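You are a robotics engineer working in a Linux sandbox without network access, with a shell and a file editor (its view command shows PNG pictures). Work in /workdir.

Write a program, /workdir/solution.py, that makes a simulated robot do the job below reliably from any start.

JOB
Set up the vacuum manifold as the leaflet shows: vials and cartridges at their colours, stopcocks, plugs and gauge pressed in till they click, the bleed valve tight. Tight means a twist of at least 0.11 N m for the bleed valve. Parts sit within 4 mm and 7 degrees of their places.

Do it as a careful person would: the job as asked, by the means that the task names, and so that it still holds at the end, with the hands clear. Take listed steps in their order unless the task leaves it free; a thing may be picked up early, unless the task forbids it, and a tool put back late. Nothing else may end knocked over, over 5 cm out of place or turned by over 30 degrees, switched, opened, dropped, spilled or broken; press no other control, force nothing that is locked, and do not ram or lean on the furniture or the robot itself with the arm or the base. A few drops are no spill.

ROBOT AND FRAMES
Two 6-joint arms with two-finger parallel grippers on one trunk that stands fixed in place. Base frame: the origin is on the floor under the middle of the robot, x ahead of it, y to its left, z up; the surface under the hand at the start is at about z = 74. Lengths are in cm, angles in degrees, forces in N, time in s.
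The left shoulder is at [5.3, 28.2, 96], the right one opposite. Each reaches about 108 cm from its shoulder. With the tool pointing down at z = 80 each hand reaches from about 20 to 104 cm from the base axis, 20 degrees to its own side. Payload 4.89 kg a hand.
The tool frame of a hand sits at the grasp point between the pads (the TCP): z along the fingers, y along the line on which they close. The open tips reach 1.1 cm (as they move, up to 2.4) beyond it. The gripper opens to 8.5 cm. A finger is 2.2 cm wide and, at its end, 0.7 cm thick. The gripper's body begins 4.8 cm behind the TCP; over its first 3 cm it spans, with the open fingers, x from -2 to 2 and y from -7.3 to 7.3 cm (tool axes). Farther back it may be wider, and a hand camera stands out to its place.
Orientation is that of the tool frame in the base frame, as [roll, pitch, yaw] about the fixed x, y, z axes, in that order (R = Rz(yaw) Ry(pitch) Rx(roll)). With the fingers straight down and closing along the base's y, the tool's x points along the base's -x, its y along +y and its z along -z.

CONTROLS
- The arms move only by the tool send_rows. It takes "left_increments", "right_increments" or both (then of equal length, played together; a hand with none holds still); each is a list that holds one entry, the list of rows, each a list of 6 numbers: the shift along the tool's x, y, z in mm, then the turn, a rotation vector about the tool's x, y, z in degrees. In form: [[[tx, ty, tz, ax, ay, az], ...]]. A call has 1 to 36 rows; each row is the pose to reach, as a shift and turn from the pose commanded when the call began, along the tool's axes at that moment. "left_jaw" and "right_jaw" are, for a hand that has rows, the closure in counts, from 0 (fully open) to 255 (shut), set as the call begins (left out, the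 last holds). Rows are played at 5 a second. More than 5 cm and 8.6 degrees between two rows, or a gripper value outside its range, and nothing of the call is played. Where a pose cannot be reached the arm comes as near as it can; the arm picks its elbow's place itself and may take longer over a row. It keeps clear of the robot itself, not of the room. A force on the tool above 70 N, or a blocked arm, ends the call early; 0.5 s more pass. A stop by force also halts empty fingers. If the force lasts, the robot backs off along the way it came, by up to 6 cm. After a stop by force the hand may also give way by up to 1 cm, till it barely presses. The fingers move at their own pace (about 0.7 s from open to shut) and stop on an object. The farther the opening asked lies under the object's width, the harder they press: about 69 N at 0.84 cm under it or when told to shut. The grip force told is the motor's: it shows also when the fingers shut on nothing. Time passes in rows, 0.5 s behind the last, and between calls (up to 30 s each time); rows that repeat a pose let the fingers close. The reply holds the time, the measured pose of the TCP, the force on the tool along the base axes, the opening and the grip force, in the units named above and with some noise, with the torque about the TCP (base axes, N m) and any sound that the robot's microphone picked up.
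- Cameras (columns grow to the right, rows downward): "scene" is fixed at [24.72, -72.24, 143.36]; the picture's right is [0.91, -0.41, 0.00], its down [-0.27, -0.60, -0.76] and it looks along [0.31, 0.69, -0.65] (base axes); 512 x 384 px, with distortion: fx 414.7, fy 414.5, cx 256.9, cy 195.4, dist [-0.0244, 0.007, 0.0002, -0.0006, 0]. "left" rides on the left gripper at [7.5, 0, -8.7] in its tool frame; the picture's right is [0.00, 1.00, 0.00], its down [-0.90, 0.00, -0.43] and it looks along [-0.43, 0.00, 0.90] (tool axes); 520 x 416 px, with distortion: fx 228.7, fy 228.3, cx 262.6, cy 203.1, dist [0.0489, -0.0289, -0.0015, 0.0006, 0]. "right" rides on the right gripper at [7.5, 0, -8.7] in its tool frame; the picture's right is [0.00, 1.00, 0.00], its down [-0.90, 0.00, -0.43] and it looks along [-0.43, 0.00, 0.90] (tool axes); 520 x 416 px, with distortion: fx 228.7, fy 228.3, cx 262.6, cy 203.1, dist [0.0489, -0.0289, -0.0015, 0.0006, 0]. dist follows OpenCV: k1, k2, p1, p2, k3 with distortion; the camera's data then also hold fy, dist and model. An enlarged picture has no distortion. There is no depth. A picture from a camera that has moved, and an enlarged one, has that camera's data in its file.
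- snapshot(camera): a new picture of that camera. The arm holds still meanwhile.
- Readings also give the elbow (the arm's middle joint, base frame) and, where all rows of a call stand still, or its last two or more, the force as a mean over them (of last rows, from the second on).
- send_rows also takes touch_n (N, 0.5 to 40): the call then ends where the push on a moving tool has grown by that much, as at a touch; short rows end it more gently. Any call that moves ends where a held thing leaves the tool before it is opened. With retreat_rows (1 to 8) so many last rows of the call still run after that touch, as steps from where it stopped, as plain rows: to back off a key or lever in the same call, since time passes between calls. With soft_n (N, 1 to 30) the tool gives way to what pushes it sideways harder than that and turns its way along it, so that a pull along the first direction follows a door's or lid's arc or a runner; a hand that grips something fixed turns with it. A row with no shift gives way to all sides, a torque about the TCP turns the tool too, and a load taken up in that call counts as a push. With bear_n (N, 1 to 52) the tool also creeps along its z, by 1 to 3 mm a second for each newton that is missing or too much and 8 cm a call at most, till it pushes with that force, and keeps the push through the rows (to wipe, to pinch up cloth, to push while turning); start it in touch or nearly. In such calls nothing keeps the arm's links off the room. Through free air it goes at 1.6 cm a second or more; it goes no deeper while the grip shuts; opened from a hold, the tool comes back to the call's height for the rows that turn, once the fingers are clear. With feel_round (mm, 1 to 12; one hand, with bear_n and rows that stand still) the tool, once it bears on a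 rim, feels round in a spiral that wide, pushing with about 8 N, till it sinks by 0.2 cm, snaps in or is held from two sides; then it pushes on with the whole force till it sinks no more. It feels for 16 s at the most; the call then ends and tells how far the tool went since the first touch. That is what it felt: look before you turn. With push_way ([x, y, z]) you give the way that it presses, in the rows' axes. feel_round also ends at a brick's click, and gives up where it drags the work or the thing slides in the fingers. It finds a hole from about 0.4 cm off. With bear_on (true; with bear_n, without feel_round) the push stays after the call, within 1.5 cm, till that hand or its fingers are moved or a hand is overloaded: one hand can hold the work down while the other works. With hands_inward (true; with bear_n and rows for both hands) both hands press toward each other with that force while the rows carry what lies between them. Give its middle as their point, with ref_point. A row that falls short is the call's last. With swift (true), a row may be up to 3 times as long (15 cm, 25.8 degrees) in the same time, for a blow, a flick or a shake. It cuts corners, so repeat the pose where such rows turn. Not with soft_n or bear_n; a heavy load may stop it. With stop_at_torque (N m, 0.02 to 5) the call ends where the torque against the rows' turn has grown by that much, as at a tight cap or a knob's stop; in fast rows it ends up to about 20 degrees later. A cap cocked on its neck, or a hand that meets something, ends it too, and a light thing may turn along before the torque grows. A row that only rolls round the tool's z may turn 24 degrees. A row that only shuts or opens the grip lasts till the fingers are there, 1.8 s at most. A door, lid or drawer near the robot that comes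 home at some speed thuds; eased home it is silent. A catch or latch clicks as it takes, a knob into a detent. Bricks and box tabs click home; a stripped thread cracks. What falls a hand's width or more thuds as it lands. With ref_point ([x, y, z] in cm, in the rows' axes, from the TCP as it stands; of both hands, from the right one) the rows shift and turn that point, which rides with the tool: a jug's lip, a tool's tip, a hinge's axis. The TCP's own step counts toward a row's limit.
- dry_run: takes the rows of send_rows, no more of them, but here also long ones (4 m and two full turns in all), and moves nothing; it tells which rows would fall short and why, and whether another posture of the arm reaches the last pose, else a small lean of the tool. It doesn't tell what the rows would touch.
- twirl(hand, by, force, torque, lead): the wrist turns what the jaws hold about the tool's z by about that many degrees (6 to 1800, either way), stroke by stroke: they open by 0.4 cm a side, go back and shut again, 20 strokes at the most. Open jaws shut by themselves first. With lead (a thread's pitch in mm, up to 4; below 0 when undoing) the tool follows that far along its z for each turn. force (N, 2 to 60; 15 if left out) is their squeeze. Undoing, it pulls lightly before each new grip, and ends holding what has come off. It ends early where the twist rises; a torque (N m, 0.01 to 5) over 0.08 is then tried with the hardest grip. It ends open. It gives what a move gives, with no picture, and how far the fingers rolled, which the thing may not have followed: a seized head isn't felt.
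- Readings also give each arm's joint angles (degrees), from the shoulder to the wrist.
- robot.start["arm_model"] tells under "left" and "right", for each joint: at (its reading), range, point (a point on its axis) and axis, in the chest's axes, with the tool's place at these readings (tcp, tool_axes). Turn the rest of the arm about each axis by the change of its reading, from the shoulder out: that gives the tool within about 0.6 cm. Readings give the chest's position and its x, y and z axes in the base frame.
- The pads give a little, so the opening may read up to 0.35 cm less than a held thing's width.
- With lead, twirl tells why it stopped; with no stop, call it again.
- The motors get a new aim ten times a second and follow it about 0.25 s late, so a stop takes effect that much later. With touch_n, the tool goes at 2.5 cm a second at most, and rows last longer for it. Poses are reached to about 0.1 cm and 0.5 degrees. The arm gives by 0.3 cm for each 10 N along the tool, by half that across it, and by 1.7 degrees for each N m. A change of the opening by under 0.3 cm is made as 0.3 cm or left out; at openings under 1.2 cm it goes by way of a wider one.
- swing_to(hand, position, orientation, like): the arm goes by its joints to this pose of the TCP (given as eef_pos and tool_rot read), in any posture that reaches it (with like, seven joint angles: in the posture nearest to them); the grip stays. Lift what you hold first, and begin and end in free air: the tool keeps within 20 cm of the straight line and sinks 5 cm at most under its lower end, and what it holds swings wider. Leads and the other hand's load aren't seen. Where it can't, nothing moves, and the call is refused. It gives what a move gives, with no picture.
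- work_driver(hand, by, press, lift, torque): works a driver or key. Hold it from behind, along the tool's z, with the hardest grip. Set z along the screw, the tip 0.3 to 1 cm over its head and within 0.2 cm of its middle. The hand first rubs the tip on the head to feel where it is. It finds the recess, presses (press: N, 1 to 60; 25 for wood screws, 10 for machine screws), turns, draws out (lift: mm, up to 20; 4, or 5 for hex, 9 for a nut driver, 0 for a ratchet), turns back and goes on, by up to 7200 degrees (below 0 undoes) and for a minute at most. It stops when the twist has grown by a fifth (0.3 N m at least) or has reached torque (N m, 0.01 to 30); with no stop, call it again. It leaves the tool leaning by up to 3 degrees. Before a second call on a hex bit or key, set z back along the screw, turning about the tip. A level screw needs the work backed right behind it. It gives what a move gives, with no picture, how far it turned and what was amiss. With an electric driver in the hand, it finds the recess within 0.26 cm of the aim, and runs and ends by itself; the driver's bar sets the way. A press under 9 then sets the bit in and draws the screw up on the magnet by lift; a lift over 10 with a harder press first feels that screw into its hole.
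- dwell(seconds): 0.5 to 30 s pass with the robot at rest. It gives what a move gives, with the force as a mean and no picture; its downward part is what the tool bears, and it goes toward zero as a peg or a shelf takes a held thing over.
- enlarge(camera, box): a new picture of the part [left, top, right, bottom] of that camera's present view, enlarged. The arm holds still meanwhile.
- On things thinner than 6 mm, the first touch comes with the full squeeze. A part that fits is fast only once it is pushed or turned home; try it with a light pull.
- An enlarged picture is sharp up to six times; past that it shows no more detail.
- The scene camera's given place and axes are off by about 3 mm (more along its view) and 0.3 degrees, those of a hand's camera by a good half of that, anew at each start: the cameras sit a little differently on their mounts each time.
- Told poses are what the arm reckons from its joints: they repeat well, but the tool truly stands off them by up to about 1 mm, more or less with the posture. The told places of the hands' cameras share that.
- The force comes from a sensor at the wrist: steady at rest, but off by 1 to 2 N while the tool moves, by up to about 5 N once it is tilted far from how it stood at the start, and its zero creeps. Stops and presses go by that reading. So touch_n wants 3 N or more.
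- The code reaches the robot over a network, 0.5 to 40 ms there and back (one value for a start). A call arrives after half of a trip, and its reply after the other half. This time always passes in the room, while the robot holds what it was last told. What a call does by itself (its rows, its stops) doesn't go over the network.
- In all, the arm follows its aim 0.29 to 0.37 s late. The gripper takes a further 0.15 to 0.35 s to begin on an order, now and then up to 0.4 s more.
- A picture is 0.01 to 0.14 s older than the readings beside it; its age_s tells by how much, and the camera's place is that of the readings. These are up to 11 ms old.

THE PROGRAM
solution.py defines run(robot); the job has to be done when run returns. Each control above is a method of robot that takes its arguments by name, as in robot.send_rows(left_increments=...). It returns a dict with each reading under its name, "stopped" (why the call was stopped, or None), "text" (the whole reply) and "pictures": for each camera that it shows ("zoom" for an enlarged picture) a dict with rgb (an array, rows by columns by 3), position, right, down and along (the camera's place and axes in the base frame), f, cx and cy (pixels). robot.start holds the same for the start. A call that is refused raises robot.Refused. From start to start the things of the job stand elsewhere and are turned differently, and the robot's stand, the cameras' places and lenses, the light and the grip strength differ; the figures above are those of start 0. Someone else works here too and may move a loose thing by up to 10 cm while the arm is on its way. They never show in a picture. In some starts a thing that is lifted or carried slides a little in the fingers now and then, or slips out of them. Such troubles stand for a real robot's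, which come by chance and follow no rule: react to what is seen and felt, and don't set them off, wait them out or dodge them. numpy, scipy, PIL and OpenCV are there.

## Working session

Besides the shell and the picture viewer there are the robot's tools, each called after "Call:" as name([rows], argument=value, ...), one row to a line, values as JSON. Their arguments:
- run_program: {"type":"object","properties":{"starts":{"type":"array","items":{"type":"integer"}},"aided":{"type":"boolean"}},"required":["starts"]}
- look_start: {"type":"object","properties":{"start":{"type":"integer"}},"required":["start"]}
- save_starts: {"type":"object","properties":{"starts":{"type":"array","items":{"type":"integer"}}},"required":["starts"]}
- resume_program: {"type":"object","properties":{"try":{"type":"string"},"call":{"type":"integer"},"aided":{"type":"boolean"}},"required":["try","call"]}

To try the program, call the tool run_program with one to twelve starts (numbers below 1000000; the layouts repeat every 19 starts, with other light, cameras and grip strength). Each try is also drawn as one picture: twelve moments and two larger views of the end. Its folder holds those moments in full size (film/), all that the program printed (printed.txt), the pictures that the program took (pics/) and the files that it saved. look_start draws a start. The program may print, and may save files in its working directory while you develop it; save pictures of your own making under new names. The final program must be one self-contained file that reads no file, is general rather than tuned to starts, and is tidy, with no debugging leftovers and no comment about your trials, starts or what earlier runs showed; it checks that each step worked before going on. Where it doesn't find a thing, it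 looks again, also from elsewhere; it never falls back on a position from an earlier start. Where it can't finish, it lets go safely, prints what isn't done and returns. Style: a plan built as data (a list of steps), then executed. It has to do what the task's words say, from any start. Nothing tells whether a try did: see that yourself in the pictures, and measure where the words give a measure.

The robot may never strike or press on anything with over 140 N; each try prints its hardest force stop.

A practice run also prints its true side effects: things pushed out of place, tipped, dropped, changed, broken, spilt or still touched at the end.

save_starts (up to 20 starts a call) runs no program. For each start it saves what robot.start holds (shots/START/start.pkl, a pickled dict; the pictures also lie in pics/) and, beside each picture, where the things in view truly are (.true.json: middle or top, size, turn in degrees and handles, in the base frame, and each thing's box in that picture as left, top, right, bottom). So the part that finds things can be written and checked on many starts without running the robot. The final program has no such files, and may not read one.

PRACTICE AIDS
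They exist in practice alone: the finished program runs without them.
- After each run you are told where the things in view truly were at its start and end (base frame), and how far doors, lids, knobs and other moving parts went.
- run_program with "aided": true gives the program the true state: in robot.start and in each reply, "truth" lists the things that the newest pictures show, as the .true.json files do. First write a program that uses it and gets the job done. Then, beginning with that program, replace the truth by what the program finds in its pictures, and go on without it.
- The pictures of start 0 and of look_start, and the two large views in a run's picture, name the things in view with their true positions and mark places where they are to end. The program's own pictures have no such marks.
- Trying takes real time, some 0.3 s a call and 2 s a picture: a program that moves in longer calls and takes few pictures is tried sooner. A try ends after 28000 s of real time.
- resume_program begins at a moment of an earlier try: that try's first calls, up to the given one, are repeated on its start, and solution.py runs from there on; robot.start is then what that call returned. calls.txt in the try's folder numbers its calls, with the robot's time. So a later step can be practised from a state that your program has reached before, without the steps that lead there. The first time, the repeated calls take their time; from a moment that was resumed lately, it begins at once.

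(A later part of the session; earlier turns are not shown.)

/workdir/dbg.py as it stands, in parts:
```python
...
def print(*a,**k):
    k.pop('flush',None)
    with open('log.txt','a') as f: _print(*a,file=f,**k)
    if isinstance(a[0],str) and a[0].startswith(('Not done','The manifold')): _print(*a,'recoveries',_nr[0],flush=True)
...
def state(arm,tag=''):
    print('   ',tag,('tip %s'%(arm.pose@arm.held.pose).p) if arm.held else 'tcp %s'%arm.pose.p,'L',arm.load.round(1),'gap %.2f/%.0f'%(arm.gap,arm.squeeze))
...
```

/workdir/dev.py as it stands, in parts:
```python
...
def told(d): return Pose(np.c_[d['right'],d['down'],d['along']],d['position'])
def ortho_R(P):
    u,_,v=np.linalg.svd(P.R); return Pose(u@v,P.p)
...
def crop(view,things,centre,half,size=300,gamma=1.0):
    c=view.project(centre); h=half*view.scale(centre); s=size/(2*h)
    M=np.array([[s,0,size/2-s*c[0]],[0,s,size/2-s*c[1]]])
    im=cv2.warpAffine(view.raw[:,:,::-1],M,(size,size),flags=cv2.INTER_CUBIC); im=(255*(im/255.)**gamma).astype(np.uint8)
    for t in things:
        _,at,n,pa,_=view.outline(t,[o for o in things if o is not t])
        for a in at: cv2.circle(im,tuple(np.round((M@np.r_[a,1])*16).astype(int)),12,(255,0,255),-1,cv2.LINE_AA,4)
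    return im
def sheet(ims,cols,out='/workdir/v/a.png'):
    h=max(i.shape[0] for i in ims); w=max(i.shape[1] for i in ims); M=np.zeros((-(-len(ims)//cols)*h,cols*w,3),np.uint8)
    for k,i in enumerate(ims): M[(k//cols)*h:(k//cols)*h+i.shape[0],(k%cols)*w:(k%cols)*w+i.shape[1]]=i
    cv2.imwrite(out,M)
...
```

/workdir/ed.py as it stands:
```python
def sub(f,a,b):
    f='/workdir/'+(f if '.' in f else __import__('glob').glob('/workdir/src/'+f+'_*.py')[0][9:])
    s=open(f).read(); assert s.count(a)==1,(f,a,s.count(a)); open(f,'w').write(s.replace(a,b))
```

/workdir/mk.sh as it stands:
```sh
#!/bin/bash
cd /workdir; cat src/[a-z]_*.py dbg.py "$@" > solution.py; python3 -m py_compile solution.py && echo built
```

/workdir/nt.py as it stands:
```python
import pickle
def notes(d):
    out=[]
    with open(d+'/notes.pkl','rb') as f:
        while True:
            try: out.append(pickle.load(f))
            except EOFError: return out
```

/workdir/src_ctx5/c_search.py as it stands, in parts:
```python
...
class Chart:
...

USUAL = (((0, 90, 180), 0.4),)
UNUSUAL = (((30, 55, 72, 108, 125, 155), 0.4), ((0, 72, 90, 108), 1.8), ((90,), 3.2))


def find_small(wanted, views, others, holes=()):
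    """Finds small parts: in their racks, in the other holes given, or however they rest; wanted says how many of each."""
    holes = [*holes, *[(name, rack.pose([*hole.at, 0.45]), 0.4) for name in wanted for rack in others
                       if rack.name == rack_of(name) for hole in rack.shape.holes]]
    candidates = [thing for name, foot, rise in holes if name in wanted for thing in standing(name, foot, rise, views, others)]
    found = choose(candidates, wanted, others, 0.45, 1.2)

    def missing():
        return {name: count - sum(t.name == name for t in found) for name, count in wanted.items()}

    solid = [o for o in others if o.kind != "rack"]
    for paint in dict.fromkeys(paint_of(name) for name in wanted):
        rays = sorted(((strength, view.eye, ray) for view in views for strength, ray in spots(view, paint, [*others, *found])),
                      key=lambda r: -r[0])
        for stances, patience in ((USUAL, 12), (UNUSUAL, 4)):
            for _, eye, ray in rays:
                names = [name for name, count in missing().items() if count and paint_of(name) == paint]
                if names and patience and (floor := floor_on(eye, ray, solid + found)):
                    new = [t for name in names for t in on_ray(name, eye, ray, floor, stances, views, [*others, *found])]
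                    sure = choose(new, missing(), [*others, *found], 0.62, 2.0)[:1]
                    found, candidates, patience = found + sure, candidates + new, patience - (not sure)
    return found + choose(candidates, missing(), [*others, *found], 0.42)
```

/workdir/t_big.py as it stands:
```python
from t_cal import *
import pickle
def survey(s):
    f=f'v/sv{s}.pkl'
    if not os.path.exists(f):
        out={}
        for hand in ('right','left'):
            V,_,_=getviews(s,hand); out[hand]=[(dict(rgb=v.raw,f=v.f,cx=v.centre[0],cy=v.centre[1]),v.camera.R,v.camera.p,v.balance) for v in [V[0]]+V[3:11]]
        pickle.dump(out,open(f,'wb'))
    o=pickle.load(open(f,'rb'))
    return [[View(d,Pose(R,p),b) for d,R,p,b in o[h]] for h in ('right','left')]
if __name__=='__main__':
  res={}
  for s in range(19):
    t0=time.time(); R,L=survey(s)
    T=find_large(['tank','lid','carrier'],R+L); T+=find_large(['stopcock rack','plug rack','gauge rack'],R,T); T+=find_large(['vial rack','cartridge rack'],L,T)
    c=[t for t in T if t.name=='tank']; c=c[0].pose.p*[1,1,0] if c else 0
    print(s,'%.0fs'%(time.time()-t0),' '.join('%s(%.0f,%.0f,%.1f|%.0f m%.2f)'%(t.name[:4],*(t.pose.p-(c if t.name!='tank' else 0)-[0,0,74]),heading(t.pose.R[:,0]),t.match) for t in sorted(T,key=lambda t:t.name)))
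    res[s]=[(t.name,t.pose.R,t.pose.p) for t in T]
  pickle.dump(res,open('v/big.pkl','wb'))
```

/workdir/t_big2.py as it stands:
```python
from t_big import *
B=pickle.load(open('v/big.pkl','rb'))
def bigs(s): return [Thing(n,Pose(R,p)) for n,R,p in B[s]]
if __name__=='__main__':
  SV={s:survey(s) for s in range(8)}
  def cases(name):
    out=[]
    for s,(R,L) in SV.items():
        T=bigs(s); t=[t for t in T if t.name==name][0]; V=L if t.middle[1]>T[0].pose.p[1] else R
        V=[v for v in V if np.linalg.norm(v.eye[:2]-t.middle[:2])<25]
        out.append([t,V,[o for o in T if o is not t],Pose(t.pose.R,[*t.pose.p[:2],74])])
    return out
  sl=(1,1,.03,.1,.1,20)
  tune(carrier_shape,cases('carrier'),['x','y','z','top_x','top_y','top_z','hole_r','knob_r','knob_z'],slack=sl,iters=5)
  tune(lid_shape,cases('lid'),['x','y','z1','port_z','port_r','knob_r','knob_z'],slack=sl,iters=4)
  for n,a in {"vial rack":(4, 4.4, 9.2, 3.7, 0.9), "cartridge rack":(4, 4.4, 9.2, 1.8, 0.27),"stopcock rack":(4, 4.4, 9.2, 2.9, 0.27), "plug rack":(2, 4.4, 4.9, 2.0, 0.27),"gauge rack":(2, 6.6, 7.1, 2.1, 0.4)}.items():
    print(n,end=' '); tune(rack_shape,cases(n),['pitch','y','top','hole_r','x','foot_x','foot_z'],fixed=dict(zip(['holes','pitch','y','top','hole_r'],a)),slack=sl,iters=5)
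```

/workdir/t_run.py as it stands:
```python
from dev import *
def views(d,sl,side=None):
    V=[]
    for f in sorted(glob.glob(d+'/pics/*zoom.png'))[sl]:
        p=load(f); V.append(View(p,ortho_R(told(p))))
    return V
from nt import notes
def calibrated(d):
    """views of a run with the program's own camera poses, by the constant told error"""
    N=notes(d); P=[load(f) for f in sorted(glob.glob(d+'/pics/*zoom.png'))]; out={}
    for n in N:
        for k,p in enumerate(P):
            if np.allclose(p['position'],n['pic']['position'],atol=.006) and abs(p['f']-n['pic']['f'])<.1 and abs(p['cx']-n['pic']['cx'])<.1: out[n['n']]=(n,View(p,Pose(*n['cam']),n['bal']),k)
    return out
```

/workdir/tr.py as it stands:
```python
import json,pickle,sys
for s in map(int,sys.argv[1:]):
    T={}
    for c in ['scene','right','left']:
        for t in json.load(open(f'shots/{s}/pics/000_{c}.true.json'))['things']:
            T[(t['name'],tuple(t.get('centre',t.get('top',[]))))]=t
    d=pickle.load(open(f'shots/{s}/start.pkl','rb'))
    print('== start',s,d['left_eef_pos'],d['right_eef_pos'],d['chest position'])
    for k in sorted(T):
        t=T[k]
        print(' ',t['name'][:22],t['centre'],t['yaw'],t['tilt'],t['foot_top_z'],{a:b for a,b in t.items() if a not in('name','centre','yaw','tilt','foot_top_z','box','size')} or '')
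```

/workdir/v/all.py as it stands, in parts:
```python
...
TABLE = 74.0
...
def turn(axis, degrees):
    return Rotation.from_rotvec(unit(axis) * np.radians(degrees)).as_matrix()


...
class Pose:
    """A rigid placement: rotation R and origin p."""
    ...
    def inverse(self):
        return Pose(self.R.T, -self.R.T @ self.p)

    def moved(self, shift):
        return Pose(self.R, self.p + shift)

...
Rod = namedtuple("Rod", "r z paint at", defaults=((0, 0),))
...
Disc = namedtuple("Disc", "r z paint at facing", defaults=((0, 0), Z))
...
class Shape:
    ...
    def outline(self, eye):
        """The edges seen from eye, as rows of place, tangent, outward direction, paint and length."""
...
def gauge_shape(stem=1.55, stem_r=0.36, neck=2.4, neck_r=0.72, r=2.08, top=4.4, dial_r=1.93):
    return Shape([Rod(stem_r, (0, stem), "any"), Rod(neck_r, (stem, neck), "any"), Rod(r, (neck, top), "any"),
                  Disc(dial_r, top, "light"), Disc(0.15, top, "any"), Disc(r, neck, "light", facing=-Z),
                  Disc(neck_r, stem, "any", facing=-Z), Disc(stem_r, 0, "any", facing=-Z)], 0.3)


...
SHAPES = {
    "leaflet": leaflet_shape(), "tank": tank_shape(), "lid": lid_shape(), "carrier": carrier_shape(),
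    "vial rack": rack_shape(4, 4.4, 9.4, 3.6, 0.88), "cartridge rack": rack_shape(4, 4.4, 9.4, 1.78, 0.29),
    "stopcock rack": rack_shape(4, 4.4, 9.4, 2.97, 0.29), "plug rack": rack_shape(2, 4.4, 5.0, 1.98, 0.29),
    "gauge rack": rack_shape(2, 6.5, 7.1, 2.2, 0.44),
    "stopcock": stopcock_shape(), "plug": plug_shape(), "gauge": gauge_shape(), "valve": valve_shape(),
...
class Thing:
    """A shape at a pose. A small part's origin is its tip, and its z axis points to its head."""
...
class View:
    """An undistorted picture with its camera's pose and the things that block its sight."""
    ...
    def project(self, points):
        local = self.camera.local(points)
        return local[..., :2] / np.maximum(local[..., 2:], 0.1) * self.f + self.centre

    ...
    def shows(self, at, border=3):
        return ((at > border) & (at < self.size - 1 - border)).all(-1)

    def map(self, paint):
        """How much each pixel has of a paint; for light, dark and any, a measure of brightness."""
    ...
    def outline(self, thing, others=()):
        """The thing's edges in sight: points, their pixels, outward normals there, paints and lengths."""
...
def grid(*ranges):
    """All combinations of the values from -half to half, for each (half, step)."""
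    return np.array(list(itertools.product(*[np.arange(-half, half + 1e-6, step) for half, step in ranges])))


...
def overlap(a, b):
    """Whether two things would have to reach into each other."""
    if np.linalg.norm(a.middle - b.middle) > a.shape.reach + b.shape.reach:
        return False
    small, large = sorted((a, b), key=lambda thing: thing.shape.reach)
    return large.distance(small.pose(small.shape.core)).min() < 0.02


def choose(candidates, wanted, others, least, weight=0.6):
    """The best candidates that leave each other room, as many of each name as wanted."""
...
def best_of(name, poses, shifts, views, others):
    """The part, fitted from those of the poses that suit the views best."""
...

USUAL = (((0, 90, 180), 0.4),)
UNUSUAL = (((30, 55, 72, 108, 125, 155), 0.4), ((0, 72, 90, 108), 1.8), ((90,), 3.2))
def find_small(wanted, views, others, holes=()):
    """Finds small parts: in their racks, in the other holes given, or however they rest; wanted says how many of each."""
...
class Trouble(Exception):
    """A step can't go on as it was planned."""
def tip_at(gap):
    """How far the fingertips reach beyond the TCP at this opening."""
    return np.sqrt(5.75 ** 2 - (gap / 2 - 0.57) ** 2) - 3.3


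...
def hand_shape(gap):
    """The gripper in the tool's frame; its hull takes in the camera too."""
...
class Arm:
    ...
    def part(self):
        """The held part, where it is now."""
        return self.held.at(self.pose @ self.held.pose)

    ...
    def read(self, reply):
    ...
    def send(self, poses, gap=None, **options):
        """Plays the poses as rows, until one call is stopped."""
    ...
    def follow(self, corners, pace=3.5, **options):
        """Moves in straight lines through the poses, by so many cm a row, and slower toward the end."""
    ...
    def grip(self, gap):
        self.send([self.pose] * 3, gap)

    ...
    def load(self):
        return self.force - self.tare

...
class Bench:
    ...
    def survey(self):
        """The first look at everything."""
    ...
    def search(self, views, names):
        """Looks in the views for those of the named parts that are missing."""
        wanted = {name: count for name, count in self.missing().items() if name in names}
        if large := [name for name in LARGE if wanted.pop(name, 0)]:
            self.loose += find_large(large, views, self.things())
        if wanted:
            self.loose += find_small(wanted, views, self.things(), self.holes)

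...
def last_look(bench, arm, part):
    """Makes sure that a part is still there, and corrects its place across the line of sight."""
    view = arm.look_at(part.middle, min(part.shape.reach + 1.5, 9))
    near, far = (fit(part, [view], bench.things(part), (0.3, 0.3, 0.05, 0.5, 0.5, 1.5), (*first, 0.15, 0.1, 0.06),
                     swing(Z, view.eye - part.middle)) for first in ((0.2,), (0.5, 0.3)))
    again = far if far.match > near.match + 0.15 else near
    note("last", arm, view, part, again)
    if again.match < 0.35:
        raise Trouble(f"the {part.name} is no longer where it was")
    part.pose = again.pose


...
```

View /workdir/v/a.png

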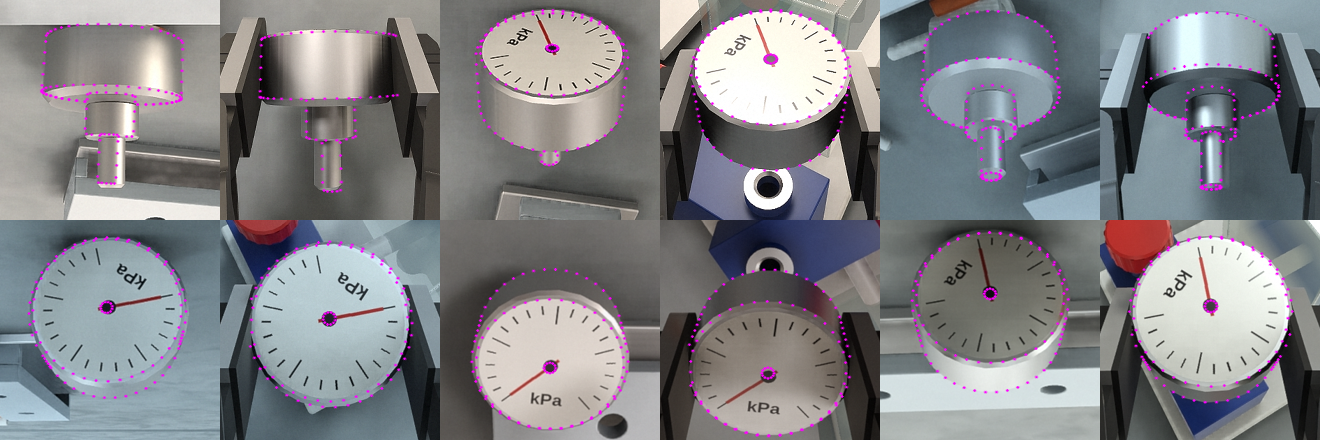

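```bash
cd /workdir && python3 - <<'E'
from ed import sub
sub('a','def gauge_shape(stem=1.55, stem_r=0.36, neck=2.4, neck_r=0.72, r=2.08, top=4.4, dial_r=1.93):','def gauge_shape(stem=1.4, stem_r=0.33, neck=2.45, neck_r=0.7, r=2.06, rim=4.1, top=4.27, dial_r=1.91):')
sub('a','''Rod(r, (neck, top), "any"),
                  Disc(dial_r, top, "light"), Disc(0.15, top, "any"), Disc(r, neck, "light", facing=-Z),
''','''Rod(r, (neck, rim), "any"),
                  Rod(dial_r, (rim, top), None), Disc(dial_r, top, "light"), Disc(0.15, top, "any"), Disc(r, neck, "light", facing=-Z),
''')
sub('i','GAUGE_PORT - Z * 1.45, 1.45','GAUGE_PORT - Z * 1.35, 1.4')
sub('c','"gauge": 0.65','"gauge": 0.8')
sub('h','''    if goal.final and abs(arm.gap - arm.held_gap) > 0.25:
        raise Trouble(f"the {arm.held.name} has turned in the fingers")
''','')
sub('d','''                raise Trouble(f"the {self.dropped.name} slipped out of the fingers")
''','''                raise Trouble(f"the {self.dropped.name} slipped out of the fingers")
            if self.held and abs(self.gap - self.held_gap) > 0.25:
                self.held_gap = self.gap
                raise Trouble(f"the {self.held.name} has turned in the fingers")
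''')
sub('h','''    """Pushes straight down, giving way to the sides, till something clicks, bears so much or turns in the fingers."""
    lowest, gap = arm.pose.p[2] - depth, arm.gap
''','''    """Pushes straight down by this depth at most, giving way to the sides, till something clicks or bears so much."""
    lowest = arm.pose.p[2] - depth
''')
sub('h',' or arm.pose.p[2] < lowest or abs(arm.gap - gap) > 0.25:',' or arm.pose.p[2] < lowest:')
sub('h','''        if base.match > 0.4:
            pose = base.pose @ goal.base.pose.inverse() @ pose
''','''        if base.match > 0.4:
            pose = base.pose @ goal.base.pose.inverse() @ pose
        elif base.match < 0.3:
            raise Trouble(f"the {base.name} is no longer where it was")
''')
sub('h','''def close_on(bench, arm, part, grasp):''','''def feel_table(arm, grasp):
    """Brings the open fingertips down on the table, and lifts them so that they just clear it when they are shut."""
    start = arm.pose
    arm.follow([start.moved(-0.5 * Z)], pace=0.08, touch_n=4)
    longer = (tip_at(grasp.width) - tip_at(grasp.opening)) * -start.R[2, 2]
    state(arm, "table %.2f" % (arm.pose.p[2] - start.p[2]))
    arm.send([Pose(start.R, arm.pose.p + Z * (longer + 0.04))] * 2)


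def close_on(bench, arm, part, grasp):''')
sub('h','''    arm.grip(max(grasp.width - grasp.squeeze, 0))
''','''    if pose(hand_shape(round(grasp.width, 1)).hull)[:, 2].min() < TABLE + 0.2:
        feel_table(arm, grasp)
    arm.grip(max(grasp.width - grasp.squeeze, 0))
''')
E
grep -n "dropped" src/*.py | head -20; cat > t_g6.py <<'E'
from t_run import *
V=views('runs/016_start6',slice(-3,None))
F=find_small({'gauge':1},V,[]); print([(f.middle,f.axis,f.match,f.score) for f in F])
E
python3 t_g6.py; grep -n "survey" t_big2.py t_big.py | head
```

```text
src/d_arm.py:120:        self.held = self.held_gap = self.dropped = None
src/d_arm.py:154:                self.dropped, self.held = self.part, None
src/d_arm.py:155:                raise Trouble(f"the {self.dropped.name} slipped out of the fingers")
src/i_plan.py:134:        arm.dropped, arm.held = arm.part, None
src/i_plan.py:148:        if arm.dropped:
src/i_plan.py:149:            bench.last_seen[arm.dropped.name], arm.dropped = arm.dropped.middle, None
[(array([ 79.51, -40.94,  75.99]), array([-0., -0., -1.]), np.float64(0.6134643798447165), np.float64(38.86667811577516))]
t_big2.py:5:  SV={s:survey(s) for s in range(8)}
t_big.py:3:def survey(s):
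t_big.py:15:    t0=time.time(); R,L=survey(s)
```

```bash
cd /workdir && python3 tr.py 1 | grep -iE "stopc|plug"; cat > t_h1.py <<'E'
from t_big2 import *
import pickle
for n,r,p in pickle.load(open('v/all1.pkl','rb')):
    t=Thing(n,Pose(r,p))
    if t.kind in('stopcock','gauge','rack','plug','valve','tank','leaflet'): print(n,t.middle,t.axis,t.pose.R[:,0])
R,L=survey(1); c=np.array([70.1,-42.8,75.1])
ims=[crop(v,[],c,7,330,.8) for v in R if v.shows(v.project(c),5)]
p=load('shots/1/pics/000_scene'); v=View(p,ortho_R(told(p))); ims.append(crop(v,[],c,9,330,.8)); print(v.eye)
sheet(ims[-8:],4)
E
python3 t_h1.py
```

```text
  blanking plug [56.2, -42.8, 74.7] -147.0 90 [74.0, 75.4] 
  blanking plug [61.4, -22.6, 74.7] 55.0 90 [74.0, 75.4] 
  luer stopcock [63.2, -36.7, 74.6] -84.0 92 [73.6, 75.6] 
  luer stopcock [69.1, -22.9, 74.6] -88.0 90 [73.7, 75.5] 
  luer stopcock [70.1, -42.8, 75.1] -171.0 90 [74.2, 76.0] 
  luer stopcock [78.4, -46.8, 74.6] -35.0 90 [73.7, 75.5] 
tank [70.34 -5.58 79.02] [0. 0. 1.] [ 1. -0. -0.]
stopcock rack [ 67.22 -37.8   75.5 ] [-0.  0.  1.] [0.99 0.13 0.  ]
gauge rack [ 77.8  -34.06  75.2 ] [0. 0. 1.] [ 1. -0. -0.]
plug rack [ 56.33 -31.98  74.96] [-0. -0.  1.] [ 1. -0.  0.]
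cartridge rack [76.87 25.21 74.88] [-0.  0.  1.] [ 1. -0.  0.]
vial rack [64.48 26.63 75.66] [-0.  0.  1.] [ 1.   -0.08  0.  ]
leaflet [99.71 -5.11 86.32] [0.52 0.01 0.86] [ 0.86  0.01 -0.52]
stopcock [ 63.15 -36.76  74.78] [-0.98 -0.21 -0.05] [ 0.21 -0.93 -0.31]
stopcock [ 69.15 -22.99  74.76] [-1.   -0.03  0.  ] [ 0.03 -0.95 -0.32]
stopcock [ 78.39 -46.81  74.85] [-0.57 -0.82 -0.01] [ 0.79 -0.54 -0.29]
plug [ 56.17 -42.84  74.81] [ 0.84  0.54 -0.04] [-0.03 -0.02 -1.  ]
plug [ 61.38 -22.7   74.68] [-0.55 -0.83 -0.03] [ 0.02  0.02 -1.  ]
valve [ 80.7  -22.77  75.6 ] [-0. -0.  1.] [1. 0. 0.]
gauge [ 86.63 -30.96  76.13] [-0.09 -0.04  1.  ] [-0.86 -0.49 -0.09]
[  30.38 -109.79  169.02]
```

View /workdir/v/a.png

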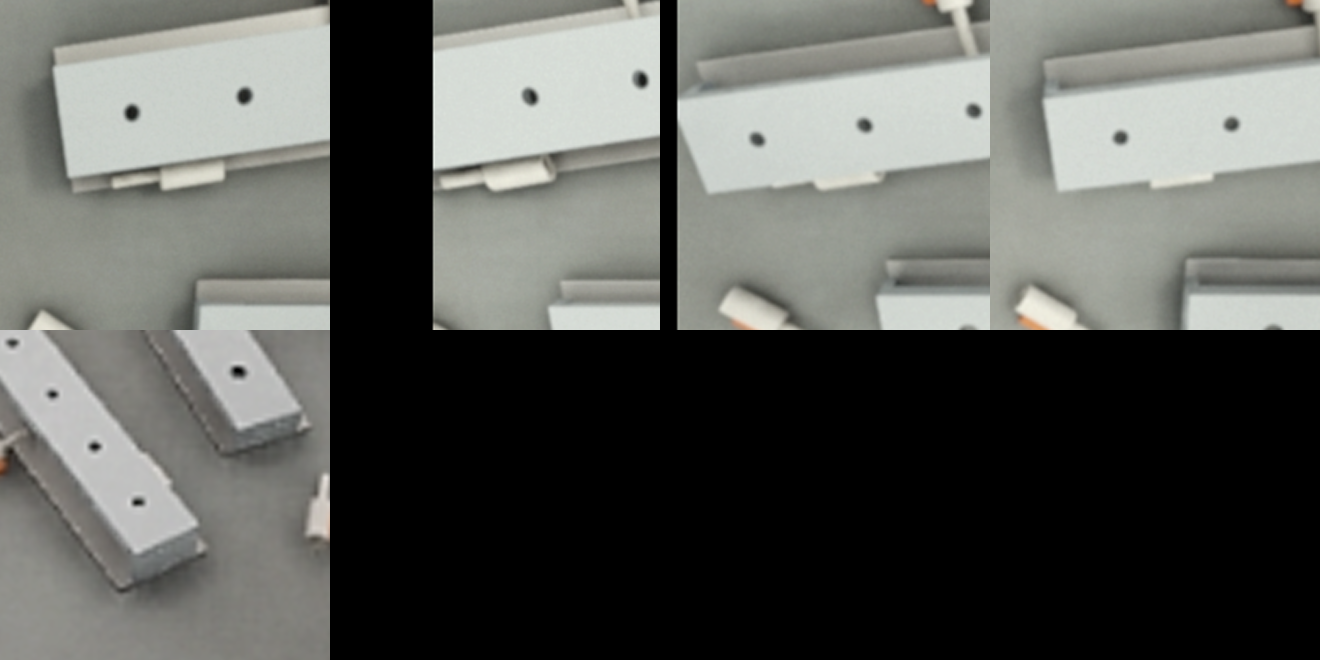

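```bash
cd /workdir && python3 - <<'E'
from ed import sub
sub('c','''USUAL = (''','''def find_tucked(name, views, others):
    """Finds a part that lies along a rack, half under its top, where its marked piece may be hidden."""
    candidates, shifts = [], grid((0.2, 0.2), (2.2, 0.2), (0, 1))
    for rack, side, y in itertools.product([o for o in others if o.kind == "rack"], (0, 180), (-6, -2, 2, 6)):
        if abs(y) < rack.shape.high[1] - 1:
            turns = [turn(Y, 19) @ turn(X, tilt) for tilt in (90, -90)]
            poses = [rack.pose @ Pose(turn(Z, side)) @ Pose(R, (x, y, 1.05) - R @ (Z * SHAPES[name].middle))
                     for R in turns for x in (-1.9, -2.3, -2.7)]
            candidates += best_of(name, poses, shifts @ rack.pose.R.T, views, others)
    return choose(candidates, {name: 1}, others, 0.5, 1.2)


USUAL = (''')
E
cat > t_h1.py <<'E'
from t_big2 import *
import pickle
for s in map(int,sys.argv[1:]):
    A=[Thing(n,Pose(r,p)) for n,r,p in pickle.load(open(f'v/all{s}.pkl','rb'))]
    R,L=survey(s); t0=time.time(); ch=choose
    G=globals(); import dev
    C=[]
    def spy(c,*a): C.extend(c); return ch(c,*a)
    dev.choose=spy
    F=find_tucked('stopcock',R+L,A); dev.choose=ch
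    C=sorted([c for c in C if not any(overlap(c,o) for o in A)],key=lambda c:-c.match*c.score)
    print(s,'%.0fs'%(time.time()-t0),[(f.middle,f.axis,f.pose.R[:,0]) for f in F],[('%.2f %.0f'%(c.match,c.score)) for c in C[:4]],flush=True)
    if s==1: c=C[0]; print(c.middle,c.axis); sheet([crop(v,[c],c.middle,5,300,.8) for v in R if v.shows(v.project(c.middle),5)],4); pickle.dump((c.pose.R,c.pose.p),open('v/tuck.pkl','wb'))
E
OMP_NUM_THREADS=1 python3 t_h1.py 1 0 2 3 4 5 6 7 8 9 & OMP_NUM_THREADS=1 python3 t_h1.py 10 11 12 13 14 15 16 17 18; wait
```

```text
Traceback (most recent call last):
  File "<stdin>", line 2, in <module>
  File "/workdir/ed.py", line 3, in sub
    s=open(f).read(); assert s.count(a)==1,(f,a,s.count(a)); open(f,'w').write(s.replace(a,b))
                             ^^^^^^^^^^^^^
AssertionError: ('/workdir/src/c_search.py', 'USUAL = (', 2)
Traceback (most recent call last):
  File "/workdir/t_h1.py", line 10, in <module>
    F=find_tucked('stopcock',R+L,A); dev.choose=ch
      ^^^^^^^^^^^
NameError: name 'find_tucked' is not defined
Traceback (most recent call last):
  File "/workdir/t_h1.py", line 10, in <module>
    F=find_tucked('stopcock',R+L,A); dev.choose=ch
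      ^^^^^^^^^^^
NameError: name 'find_tucked' is not defined
```

```bash
cd /workdir && cat >> src/c_search.py <<'E'


def find_tucked(name, views, others):
    """Finds a part that lies along a rack, half under its top, where its marked piece may be hidden."""
    candidates, shifts = [], grid((0.2, 0.2), (2.2, 0.2), (0, 1))
    turns = [turn(Y, 19) @ turn(X, tilt) for tilt in (90, -90)]
    for rack, side, y in itertools.product([o for o in others if o.kind == "rack"], (0, 180), (-6, -2, 2, 6)):
        if abs(y) < rack.shape.high[1] - 1:
            poses = [rack.pose @ Pose(turn(Z, side)) @ Pose(R, (x, y, 1.05) - R @ (Z * SHAPES[name].middle))
                     for R in turns for x in (-1.9, -2.3, -2.7)]
            candidates += best_of(name, poses, shifts @ rack.pose.R.T, views, others)
    return choose(candidates, {name: 1}, others, 0.5, 1.2)
E
OMP_NUM_THREADS=1 python3 t_h1.py 1 0 2 3 4 5 6 7 8 9 & OMP_NUM_THREADS=1 python3 t_h1.py 10 11 12 13 14 15 16 17 18; wait
```

```text
10 4s [(array([ 64.74, -38.85,  75.02]), array([-0.01, -0.99, -0.15]), array([-0.94,  0.06, -0.32]))] ['0.49 12', '0.48 10', '0.46 9', '0.50 7']
1 4s [(array([ 70.14, -42.82,  75.13]), array([-0.16,  0.99,  0.01]), array([-0.93, -0.15, -0.33]))] ['0.77 19', '0.77 19', '0.60 13', '0.60 13']
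[ 70.14 -42.82  75.13] [-0.16  0.99  0.01]
0 4s [] ['0.47 3', '0.47 3', '0.27 6', '0.27 6']
11 4s [] ['0.45 6', '0.36 5', '0.38 4', '0.34 5']
2 3s [(array([81.49, 29.77, 74.95]), array([ 0.19, -0.98,  0.04]), array([ 0.93,  0.16, -0.33]))] ['0.50 6', '0.48 6', '0.52 4', '0.50 4']
12 4s [(array([78.53, 29.47, 74.74]), array([-0.02, -1.  ,  0.03]), array([-0.95,  0.01, -0.33]))] ['0.58 6', '0.45 7', '0.40 8', '0.53 5']
3 3s [] ['0.35 10', '0.41 6', '0.42 5', '0.42 5']
13 4s [] ['0.45 10', '0.35 8', '0.36 5', '0.46 3']
4 4s [] ['0.45 6', '0.37 6', '0.35 6', '0.39 4']
14 3s [(array([59.67, 26.56, 74.79]), array([ 0.18, -0.96,  0.2 ]), array([ 0.94,  0.11, -0.32]))] ['0.55 14', '0.43 8', '0.44 6', '0.41 6']
5 4s [] ['0.47 6', '0.28 7', '0.27 6', '0.28 6']
15 4s [] ['0.44 8', '0.45 7', '0.47 7', '0.47 7']
6 4s [] ['0.45 6', '0.29 7', '0.40 5', '0.27 6']
16 4s [] ['0.42 10', '0.44 8', '0.47 8', '0.43 7']
7 4s [] ['0.41 7', '0.42 6', '0.42 6', '0.40 7']
17 4s [] ['0.42 5', '0.39 4', '0.38 4', '0.28 5']
8 4s [(array([74.49, 26.34, 74.77]), array([ 0.01, -0.98,  0.19]), array([ 0.95, -0.05, -0.32]))] ['0.51 14', '0.51 14', '0.48 11', '0.53 7']
18 4s [] ['0.25 6', '0.25 6', '0.25 4', '0.27 4']
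9 4s [(array([60.4 , 17.88, 74.89]), array([-0.02, -1.  ,  0.03]), array([ 0.94, -0.03, -0.33]))] ['0.51 9', '0.43 10', '0.45 9', '0.42 7']
```

```bash
cd /workdir && python3 - <<'E'
from ed import sub
s=open('src/c_search.py').read()
i=s.index('\n\ndef find_tucked'); body=s[i:]; s=s[:i]
body=body.replace('others, 0.5, 1.2)','others, 0.62, 2.0)')
s=s.replace('\n\nUSUAL = (((0, 90',body+'\n\nUSUAL = (((0, 90')
open('src/c_search.py','w').write(s)
sub('c','''    return found + choose(candidates, missing()''','''    if missing().get("stopcock"):
        found += find_tucked("stopcock", views, [*others, *found])
    return found + choose(candidates, missing()''')
sub('h','''    if again.match < 0.35:
        raise Trouble(f"the {part.name} is no longer where it was")
    part.pose = again.pose
''','''    if again.match > 0.35:
        part.pose = again.pose
    elif again.seen > 0.5 * view.outline(part)[4].sum():
        raise Trouble(f"the {part.name} is no longer where it was")
''')
E
sed -n '/^def find_tucked/,/^def find_small/p' src/c_search.py; OMP_NUM_THREADS=1 python3 t_small.py a 1 6 2 4 17 14 > v/s1.txt & OMP_NUM_THREADS=1 python3 t_small.py a 0 3 5 7 8 9 ; wait; cat v/s1.txt; OMP_NUM_THREADS=1 timeout 300 python3 t_plan.py 1
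```

```text
def find_tucked(name, views, others):
    """Finds a part that lies along a rack, half under its top, where its marked piece may be hidden."""
    candidates, shifts = [], grid((0.2, 0.2), (2.2, 0.2), (0, 1))
    turns = [turn(Y, 19) @ turn(X, tilt) for tilt in (90, -90)]
    for rack, side, y in itertools.product([o for o in others if o.kind == "rack"], (0, 180), (-6, -2, 2, 6)):
        if abs(y) < rack.shape.high[1] - 1:
            poses = [rack.pose @ Pose(turn(Z, side)) @ Pose(R, (x, y, 1.05) - R @ (Z * SHAPES[name].middle))
                     for R in turns for x in (-1.9, -2.3, -2.7)]
            candidates += best_of(name, poses, shifts @ rack.pose.R.T, views, others)
    return choose(candidates, {name: 1}, others, 0.62, 2.0)


USUAL = (((0, 90, 180), 0.4),)
UNUSUAL = (((30, 55, 72, 108, 125, 155), 0.4), ((0, 72, 90, 108), 1.8), ((90,), 3.2))


def find_small(wanted, views, others, holes=()):
0 4+2s 16 gauge d-1.0 m0.68 tilt0 z2.3 s43 | yellow vial d0.0 m0.53 tilt0 z4.2 s16 | blue vial d0.1 m0.49 tilt0 z4.2 s13 | red vial d0.1 m0.51 tilt0 z4.1 s9
3 3+2s 16 gauge d-1.0 m0.64 tilt0 z3.1 s29 | plug d0.8 m0.89 tilt99 z1.5 s6 | blue vial d0.1 m0.51 tilt0 z4.1 s15 | green vial d0.0 m0.54 tilt0 z4.2 s13 | red vial d0.0 m0.48 tilt0 z4.2 s13 | yellow vial d0.1 m0.50 tilt0 z4.2 s10
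5 4+2s 16 gauge d-1.0 m0.63 tilt0 z2.4 s19 | blue vial d0.1 m0.54 tilt0 z4.2 s17 | green vial d0.1 m0.53 tilt0 z4.3 s11
7 3+2s 16 blue vial d0.3 m0.55 tilt0 z4.1 s14 | red vial d0.1 m0.54 tilt0 z4.3 s12 | green vial d0.1 m0.48 tilt0 z4.2 s13 | yellow vial d0.2 m0.47 tilt0 z4.1 s10
8 3+1s 16 gauge d-1.0 m0.67 tilt0 z1.9 s12
9 3+2s 16 gauge d-1.0 m0.66 tilt0 z2.3 s40 | green vial d0.1 m0.53 tilt0 z4.1 s15 | blue vial d0.1 m0.52 tilt0 z4.2 s10 | red vial d0.1 m0.55 tilt0 z4.1 s9
1 5+2s 15 gauge d-1.0 m0.63 tilt0 z2.6 s18 | green vial d0.1 m0.54 tilt0 z4.2 s16 | yellow vial d0.1 m0.53 tilt0 z4.2 s16 | MISS green cartridge [91.1, 21.4, 77.7] tilt 0
6 3+2s 16 gauge d-1.0 m0.67 tilt180 z2.0 s30 | green vial d0.1 m0.55 tilt0 z4.1 s17
2 22+2s 16 gauge d-1.0 m0.65 tilt154 z2.8 s55 | stopcock d0.1 m0.42 tilt87 z1.1 s5 | red vial d0.1 m0.53 tilt0 z4.2 s14 | green vial d0.1 m0.45 tilt0 z4.2 s5
4 21+2s 16 gauge d-1.0 m0.68 tilt155 z2.8 s43 | green vial d0.1 m0.53 tilt0 z4.2 s16 | yellow vial d0.1 m0.54 tilt0 z4.1 s10
17 6+2s 16 gauge d-1.0 m0.68 tilt7 z2.3 s21 | red vial d0.2 m0.55 tilt0 z4.2 s17 | yellow vial d0.1 m0.52 tilt0 z4.2 s15
14 8+2s 16 gauge d-1.0 m0.63 tilt90 z2.1 s34 | plug d0.6 m0.71 tilt180 z1.8 s3 | green vial d0.2 m0.54 tilt0 z4.0 s11 | yellow vial d0.2 m0.49 tilt0 z4.0 s9
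1 64s r plug(92) c0.8 sl42 50>42 ex1 11s | r stopcock(93) REST(90) c0.9 sl54 39>36 ex2 6s | r stopcock(90) REST(90) c2.0 sl90 25>25 ex1 5s | r stopcock(90) REST(90) c2.4 sl90 25>10 ex2 4s | r stopcock(90) c1.5 sl42 48>42 ex1 4s | green cartridge missing. | 
```

```bash
cd /workdir && for f in runs/0*/printed.txt runs/0*/log.txt; do grep -B3 -E "slipped out|slid too far|slid\?" $f 2>/dev/null | grep -E "grip tcp|left the tool|slipped|slid" | sed "s|^|$(dirname $f | cut -c6-) |" | cut -c1-190; done | head -50
```

```text
012_start11    t828 r [ 57.22 -50.28  92.37] F [1.9 0.8 0.3] gap 0.93/0N | heard: thud / stops so far: 1, the hardest at 88 N / stopped in row 14 (right hand): the held thing left the tool; 
012_start11   the stopcock slipped out of the fingers
012_start12    t545 r [71.35  1.79 89.69] F [-4.6 -1.9  2. ] gap 0.72/0N | stopped in row 1 (right hand): the held thing left the tool; the commanded pose is now the measured one
012_start12   the stopcock slipped out of the fingers
012_start12     grip tcp [ 68.09 -23.2   76.26] L [ 16.8   2.6 -26.4] gap 4.71/19
012_start12    t586 r [ 57.83 -18.26  87.29] F [0.  0.  0.6] gap 4.33/0N | heard: thud / stopped in row 23 (right hand): the held thing left the tool; the commanded pose is now the measured 
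012_start12   the stopcock slipped out of the fingers
012_start12     grip tcp [83.79 13.61 80.35] L [-0.7  0.2  0.4] gap 1.29/49
012_start12    t798 l [81.53 11.03 91.45] F [-0.5 -0.3  0. ] gap 0.42/0N | stopped in row 4 (left hand): the held thing left the tool; the commanded pose is now the measured one
012_start12   the stopcock slipped out of the fingers
014_start0     grip tcp [43.08 -1.02 76.77] L [0.7 0.7 0.3] gap 1.56/26
014_start0  [76] slid? green cartridge m0.35 tip shift [-0.48 -0.03  0.67] turn [ 0.1 -0.2 -0.4] err [ 0.03 -0.1  -0.7 ] tilt 1/0
014_start12     grip tcp [ 55.83 -10.02  78.63] L [ 0.  -0.2  2.1] gap 1.75/64
014_start12    t660 r [60.48 -7.83 90.26] F [ 0.1 -0.2  1. ] gap 0.00/46N | heard: thud / stopped in row 5 (right hand): the held thing left the tool; the commanded pose is now the measured 
014_start12   the lid slipped out of the fingers
014_start12     grip tcp [55.78 -9.46 78.73] L [0.3 0.6 2. ] gap 1.75/64
014_start12  [30] slid? lid m0.27 tip shift [-0.72  0.02  0.87] turn [-0.2 -4.9 -2.4] err [ 0.38  0.09 -0.87] tilt 5/0
014_start12     grip tcp [ 67.77 -23.57  76.3 ] L [-2.1 -1.2  3. ] gap 4.67/62
014_start12    t1321 r [ 60.43 -21.34  87.31] F [ 0.2 -0.5  0.2] gap 3.00/2N | heard: thud / stopped in row 17 (right hand): the held thing left the tool; the commanded pose is now the measu
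014_start12   the stopcock slipped out of the fingers
014_start12     grip tcp [ 61.41 -25.6   76.68] L [-2.3 -2.   3.3] gap 1.94/64
014_start12    t1370 r [ 57.25 -22.13  82.51] F [-0.4  0.1  0.4] gap 0.00/52N | stopped in row 23 (right hand): the held thing left the tool; the commanded pose is now the measured one
014_start12   the stopcock slipped out of the fingers
014_start12     grip tcp [ 54.29 -20.73  76.58] L [-0.6  4.1 -1.7] gap 1.94/64
014_start12  [67] slid? stopcock m0.39 tip shift [0.93 0.02 0.28] turn [-2.9  4.5  3. ] err [-0.03  0.24  0.85] tilt 5/5 yaw 10/34
014_start12   the stopcock has slid too far in the fingers
014_start12  [70] slid? stopcock m0.53 tip shift [-1.2  -0.01  0.48] turn [ 0.2 -8.  -0.2] err [ 0.86 -0.07  0.7 ] tilt 97/90 yaw 88/176
014_start12     grip tcp [86.68 11.25 82.06] L [-0.5  0.8 -0.5] gap 1.98/19
014_start12  [79] slid? blue cartridge m0.50 tip shift [ 0.26 -0.02 -0.83] turn [ 0.1 -2.6  2.2] err [-0.36  0.06  0.76] tilt 2/1
014_start12     grip tcp [86.2  39.86 82.07] L [ 0.4 -0.3  0.3] gap 2.01/19
014_start12  [84] slid? green cartridge m0.43 tip shift [-0.24  0.    0.66] turn [-0.   1.5  0.1] err [ 0.15 -0.28 -0.73] tilt 2/1
014_start12     grip tcp [58.5  17.37 76.77] L [0.8 0.8 0.2] gap 1.60/22
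014_start12  [91] slid? yellow cartridge m0.42 tip shift [0.6  0.01 0.97] turn [-1.3  8.4  1.2] err [-0.38 -0.3  -0.34] tilt 7/1
014_start14     grip tcp [70.82 33.08 82.07] L [ 1.9 -1.2  2.7] gap 1.97/21
014_start14  [76] slid? blue cartridge m0.53 tip shift [ 0.16 -0.01 -0.5 ] turn [-0.  -1.3 -0.5] err [-0.21 -0.07  0.46] tilt 1/1
014_start14     grip tcp [68.81 28.83 76.96] L [-1.   0.3  1. ] gap 1.57/29
014_start14  [85] slid? yellow cartridge m0.51 tip shift [ 0.26  0.01 -0.41] turn [1.8 2.9 0.7] err [-0.33 -0.   -0.04] tilt 4/1
014_start3     grip tcp [46.45  7.19 78.63] L [-2.7  1.1  2.2] gap 1.76/80
014_start3  [29] slid? lid m0.35 tip shift [-0.58  0.09  0.68] turn [ 0.2 -2.2  1.2] err [ 0.3  -0.12 -0.53] tilt 3/0
014_start3     grip tcp [63.39 24.46 82.09] L [ 0.  -1.   2.7] gap 2.00/23
014_start3  [70] slid? blue cartridge m0.46 tip shift [ 0.27  0.01 -0.88] turn [-0.  -2.5 -1. ] err [-0.41 -0.03  0.89] tilt 2/0
016_start13     grip tcp [57.45 33.38 82.89] L [ 0.2 -0.2 -0.3] gap 1.75/32
016_start13    t528 l [61.07 18.35 98.81] F [-0.4  0.4  0.2] gap 1.39/0N | heard: thud / stopped in row 11 (left hand): the held thing left the tool; the commanded pose is now the measured o
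016_start13   the green vial slipped out of the fingers
016_start13     grip tcp [71.93 22.42 76.79] L [ 0.9 -0.4 -1.1] gap 1.75/34
016_start13  [22] slid? green vial m0.68 tip shift [1.26 0.04 1.52] turn [-1.2 15.5  0.7] err [-0.92 -0.06  0.14] tilt 15/1
016_start13     grip tcp [47.94  7.82 78.63] L [ 0.   0.8 -1.2] gap 1.82/57
016_start13  [38] slid? lid m0.64 tip shift [ 0.33 -0.01 -0.44] turn [ 0.2  0.9 -1. ] err [-0.33  0.07  0.38] tilt 1/1
016_start2     grip tcp [56.71  8.56 78.72] L [-0.3 -0.1 -0.6] gap 1.79/54
016_start2  [31] slid? lid m0.75 tip shift [-0.07  0.02  0.  ] turn [-0.   0.1 -0.8] err [ 0.07 -0.03 -0.07] tilt 1/1
```

```bash
cd /workdir && ./mk.sh && cat > rep.sh <<'E'
#!/bin/bash
# short report of a run
for d in runs/$1_start*; do echo "== $d"; grep -E "^  > |RECOVER|^  [a-z]|^Not done|^The mani|table |plan [0-9]{3}|passed its limit|^Step|touch " $d/log.txt | python3 -c "
import sys,re
out=[];cur=''
steps=[]
for l in sys.stdin:
    l=l.rstrip()
    if l.startswith('Step'): steps.append([l[6:]]); continue
    if not steps: steps.append(['survey'])
    if l.startswith('  > '):
        m=re.search(r'tilt (\d+) -> (SEAT|REST).*c([\d.]+) slant (\d+)',l); steps[-1].append('%s%s/t%s/c%s/s%s'%(l[4],m[2][0],m[1],m[3],m[4]))
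    elif 'table ' in l and 'tcp' in l: steps[-1].append('tb'+l.split()[1])
    elif l.strip().startswith('touch'): steps[-1].append('.')
    elif 'RECOVER' in l: pass
    elif 'passed its' in l: steps[-1].append('<FORCE>')
    else: steps[-1].append('<'+l.strip()[:70]+'>')
print(' | '.join(' '.join(s) for s in steps if len(s)>3 or any('<' in x or '/s0' not in x and '/s' in x for x in s[1:])))
"; done
E
chmod +x rep.sh; ./rep.sh 016
```

```text
built
== runs/016_start13
bleed valve rS/t58/c1.0/s54 . | green vial lS/t0/c0.9/s0 <the green vial slipped out of the fingers> lR/t92/c1.4/s92 . lR/t90/c2.4/s54 . lS/t0/c0.9/s0 . | right plug rS/t90/c1.3/s90 . | left plug rR/t89/c1.4/s89 . rS/t90/c0.6/s42 . | stopcock at green rR/t90/c0.9/s66 . rS/t90/c1.1/s42 . | stopcock at yellow rR/t89/c0.9/s66 . rS/t90/c1.4/s42 . | stopcock at red rR/t102/c1.6/s84 . rS/t92/c1.4/s42 . | red cartridge lS/t0/c0.1/s0 . <The manifold is set up.>
== runs/016_start2
gauge rR/t154/c1.4/s130 . rS/t92/c0.8/s78 . | right plug rS/t90/c1.2/s54 . | left plug rR/t90/c1.4/s90 . rS/t92/c0.9/s42 . | stopcock at yellow rS/t91/c1.2/s42 <the fingers missed the stopcock> rS/t91/c1.3/s42 . <FORCE> <the stopcock slipped out of the fingers> <plan 214s> rR/t105/c2.4/s91 . rS/t97/c1.3/s54 . . . . . . . . . . . . . . . . <the stopcock doesn't find its place> rS/t83/c0.8/s30 <the stopcock is no longer where it was> rS/t85/c0.9/s42 <the stopcock is no longer where it was> rS/t88/c0.9/s42 <the stopcock is no longer where it was> <Not done: stopcock at yellow, stopcock at red, blue cartridge, green c>
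== runs/016_start4
gauge rR/t154/c1.0/s150 . rS/t90/c0.5/s42 . | lid rS/t0/c0.0/s0 . . . . | right plug rS/t90/c1.1/s90 . | left plug rR/t92/c1.4/s92 . rR/t98/c1.6/s98 . rS/t82/c0.5/s42 . . . . . . | stopcock at blue rS/t90/c0.5/s42 . | stopcock at green rS/t91/c1.2/s42 . | stopcock at yellow rR/t91/c1.8/s91 . rS/t90/c0.9/s54 . | stopcock at red rR/t88/c1.4/s88 . rS/t91/c1.4/s42 . | red cartridge lS/t0/c0.1/s0 . <The manifold is set up.>
== runs/016_start6
gauge <there is no way to take the gauge> <there is no way to take the gauge> <there is no way to take the gauge> <there is no way to take the gauge> <there is no way to take the gauge> <there is no way to take the gauge> <Not done: gauge, carrier, blue vial, green vial, yellow vial, red vial>
```

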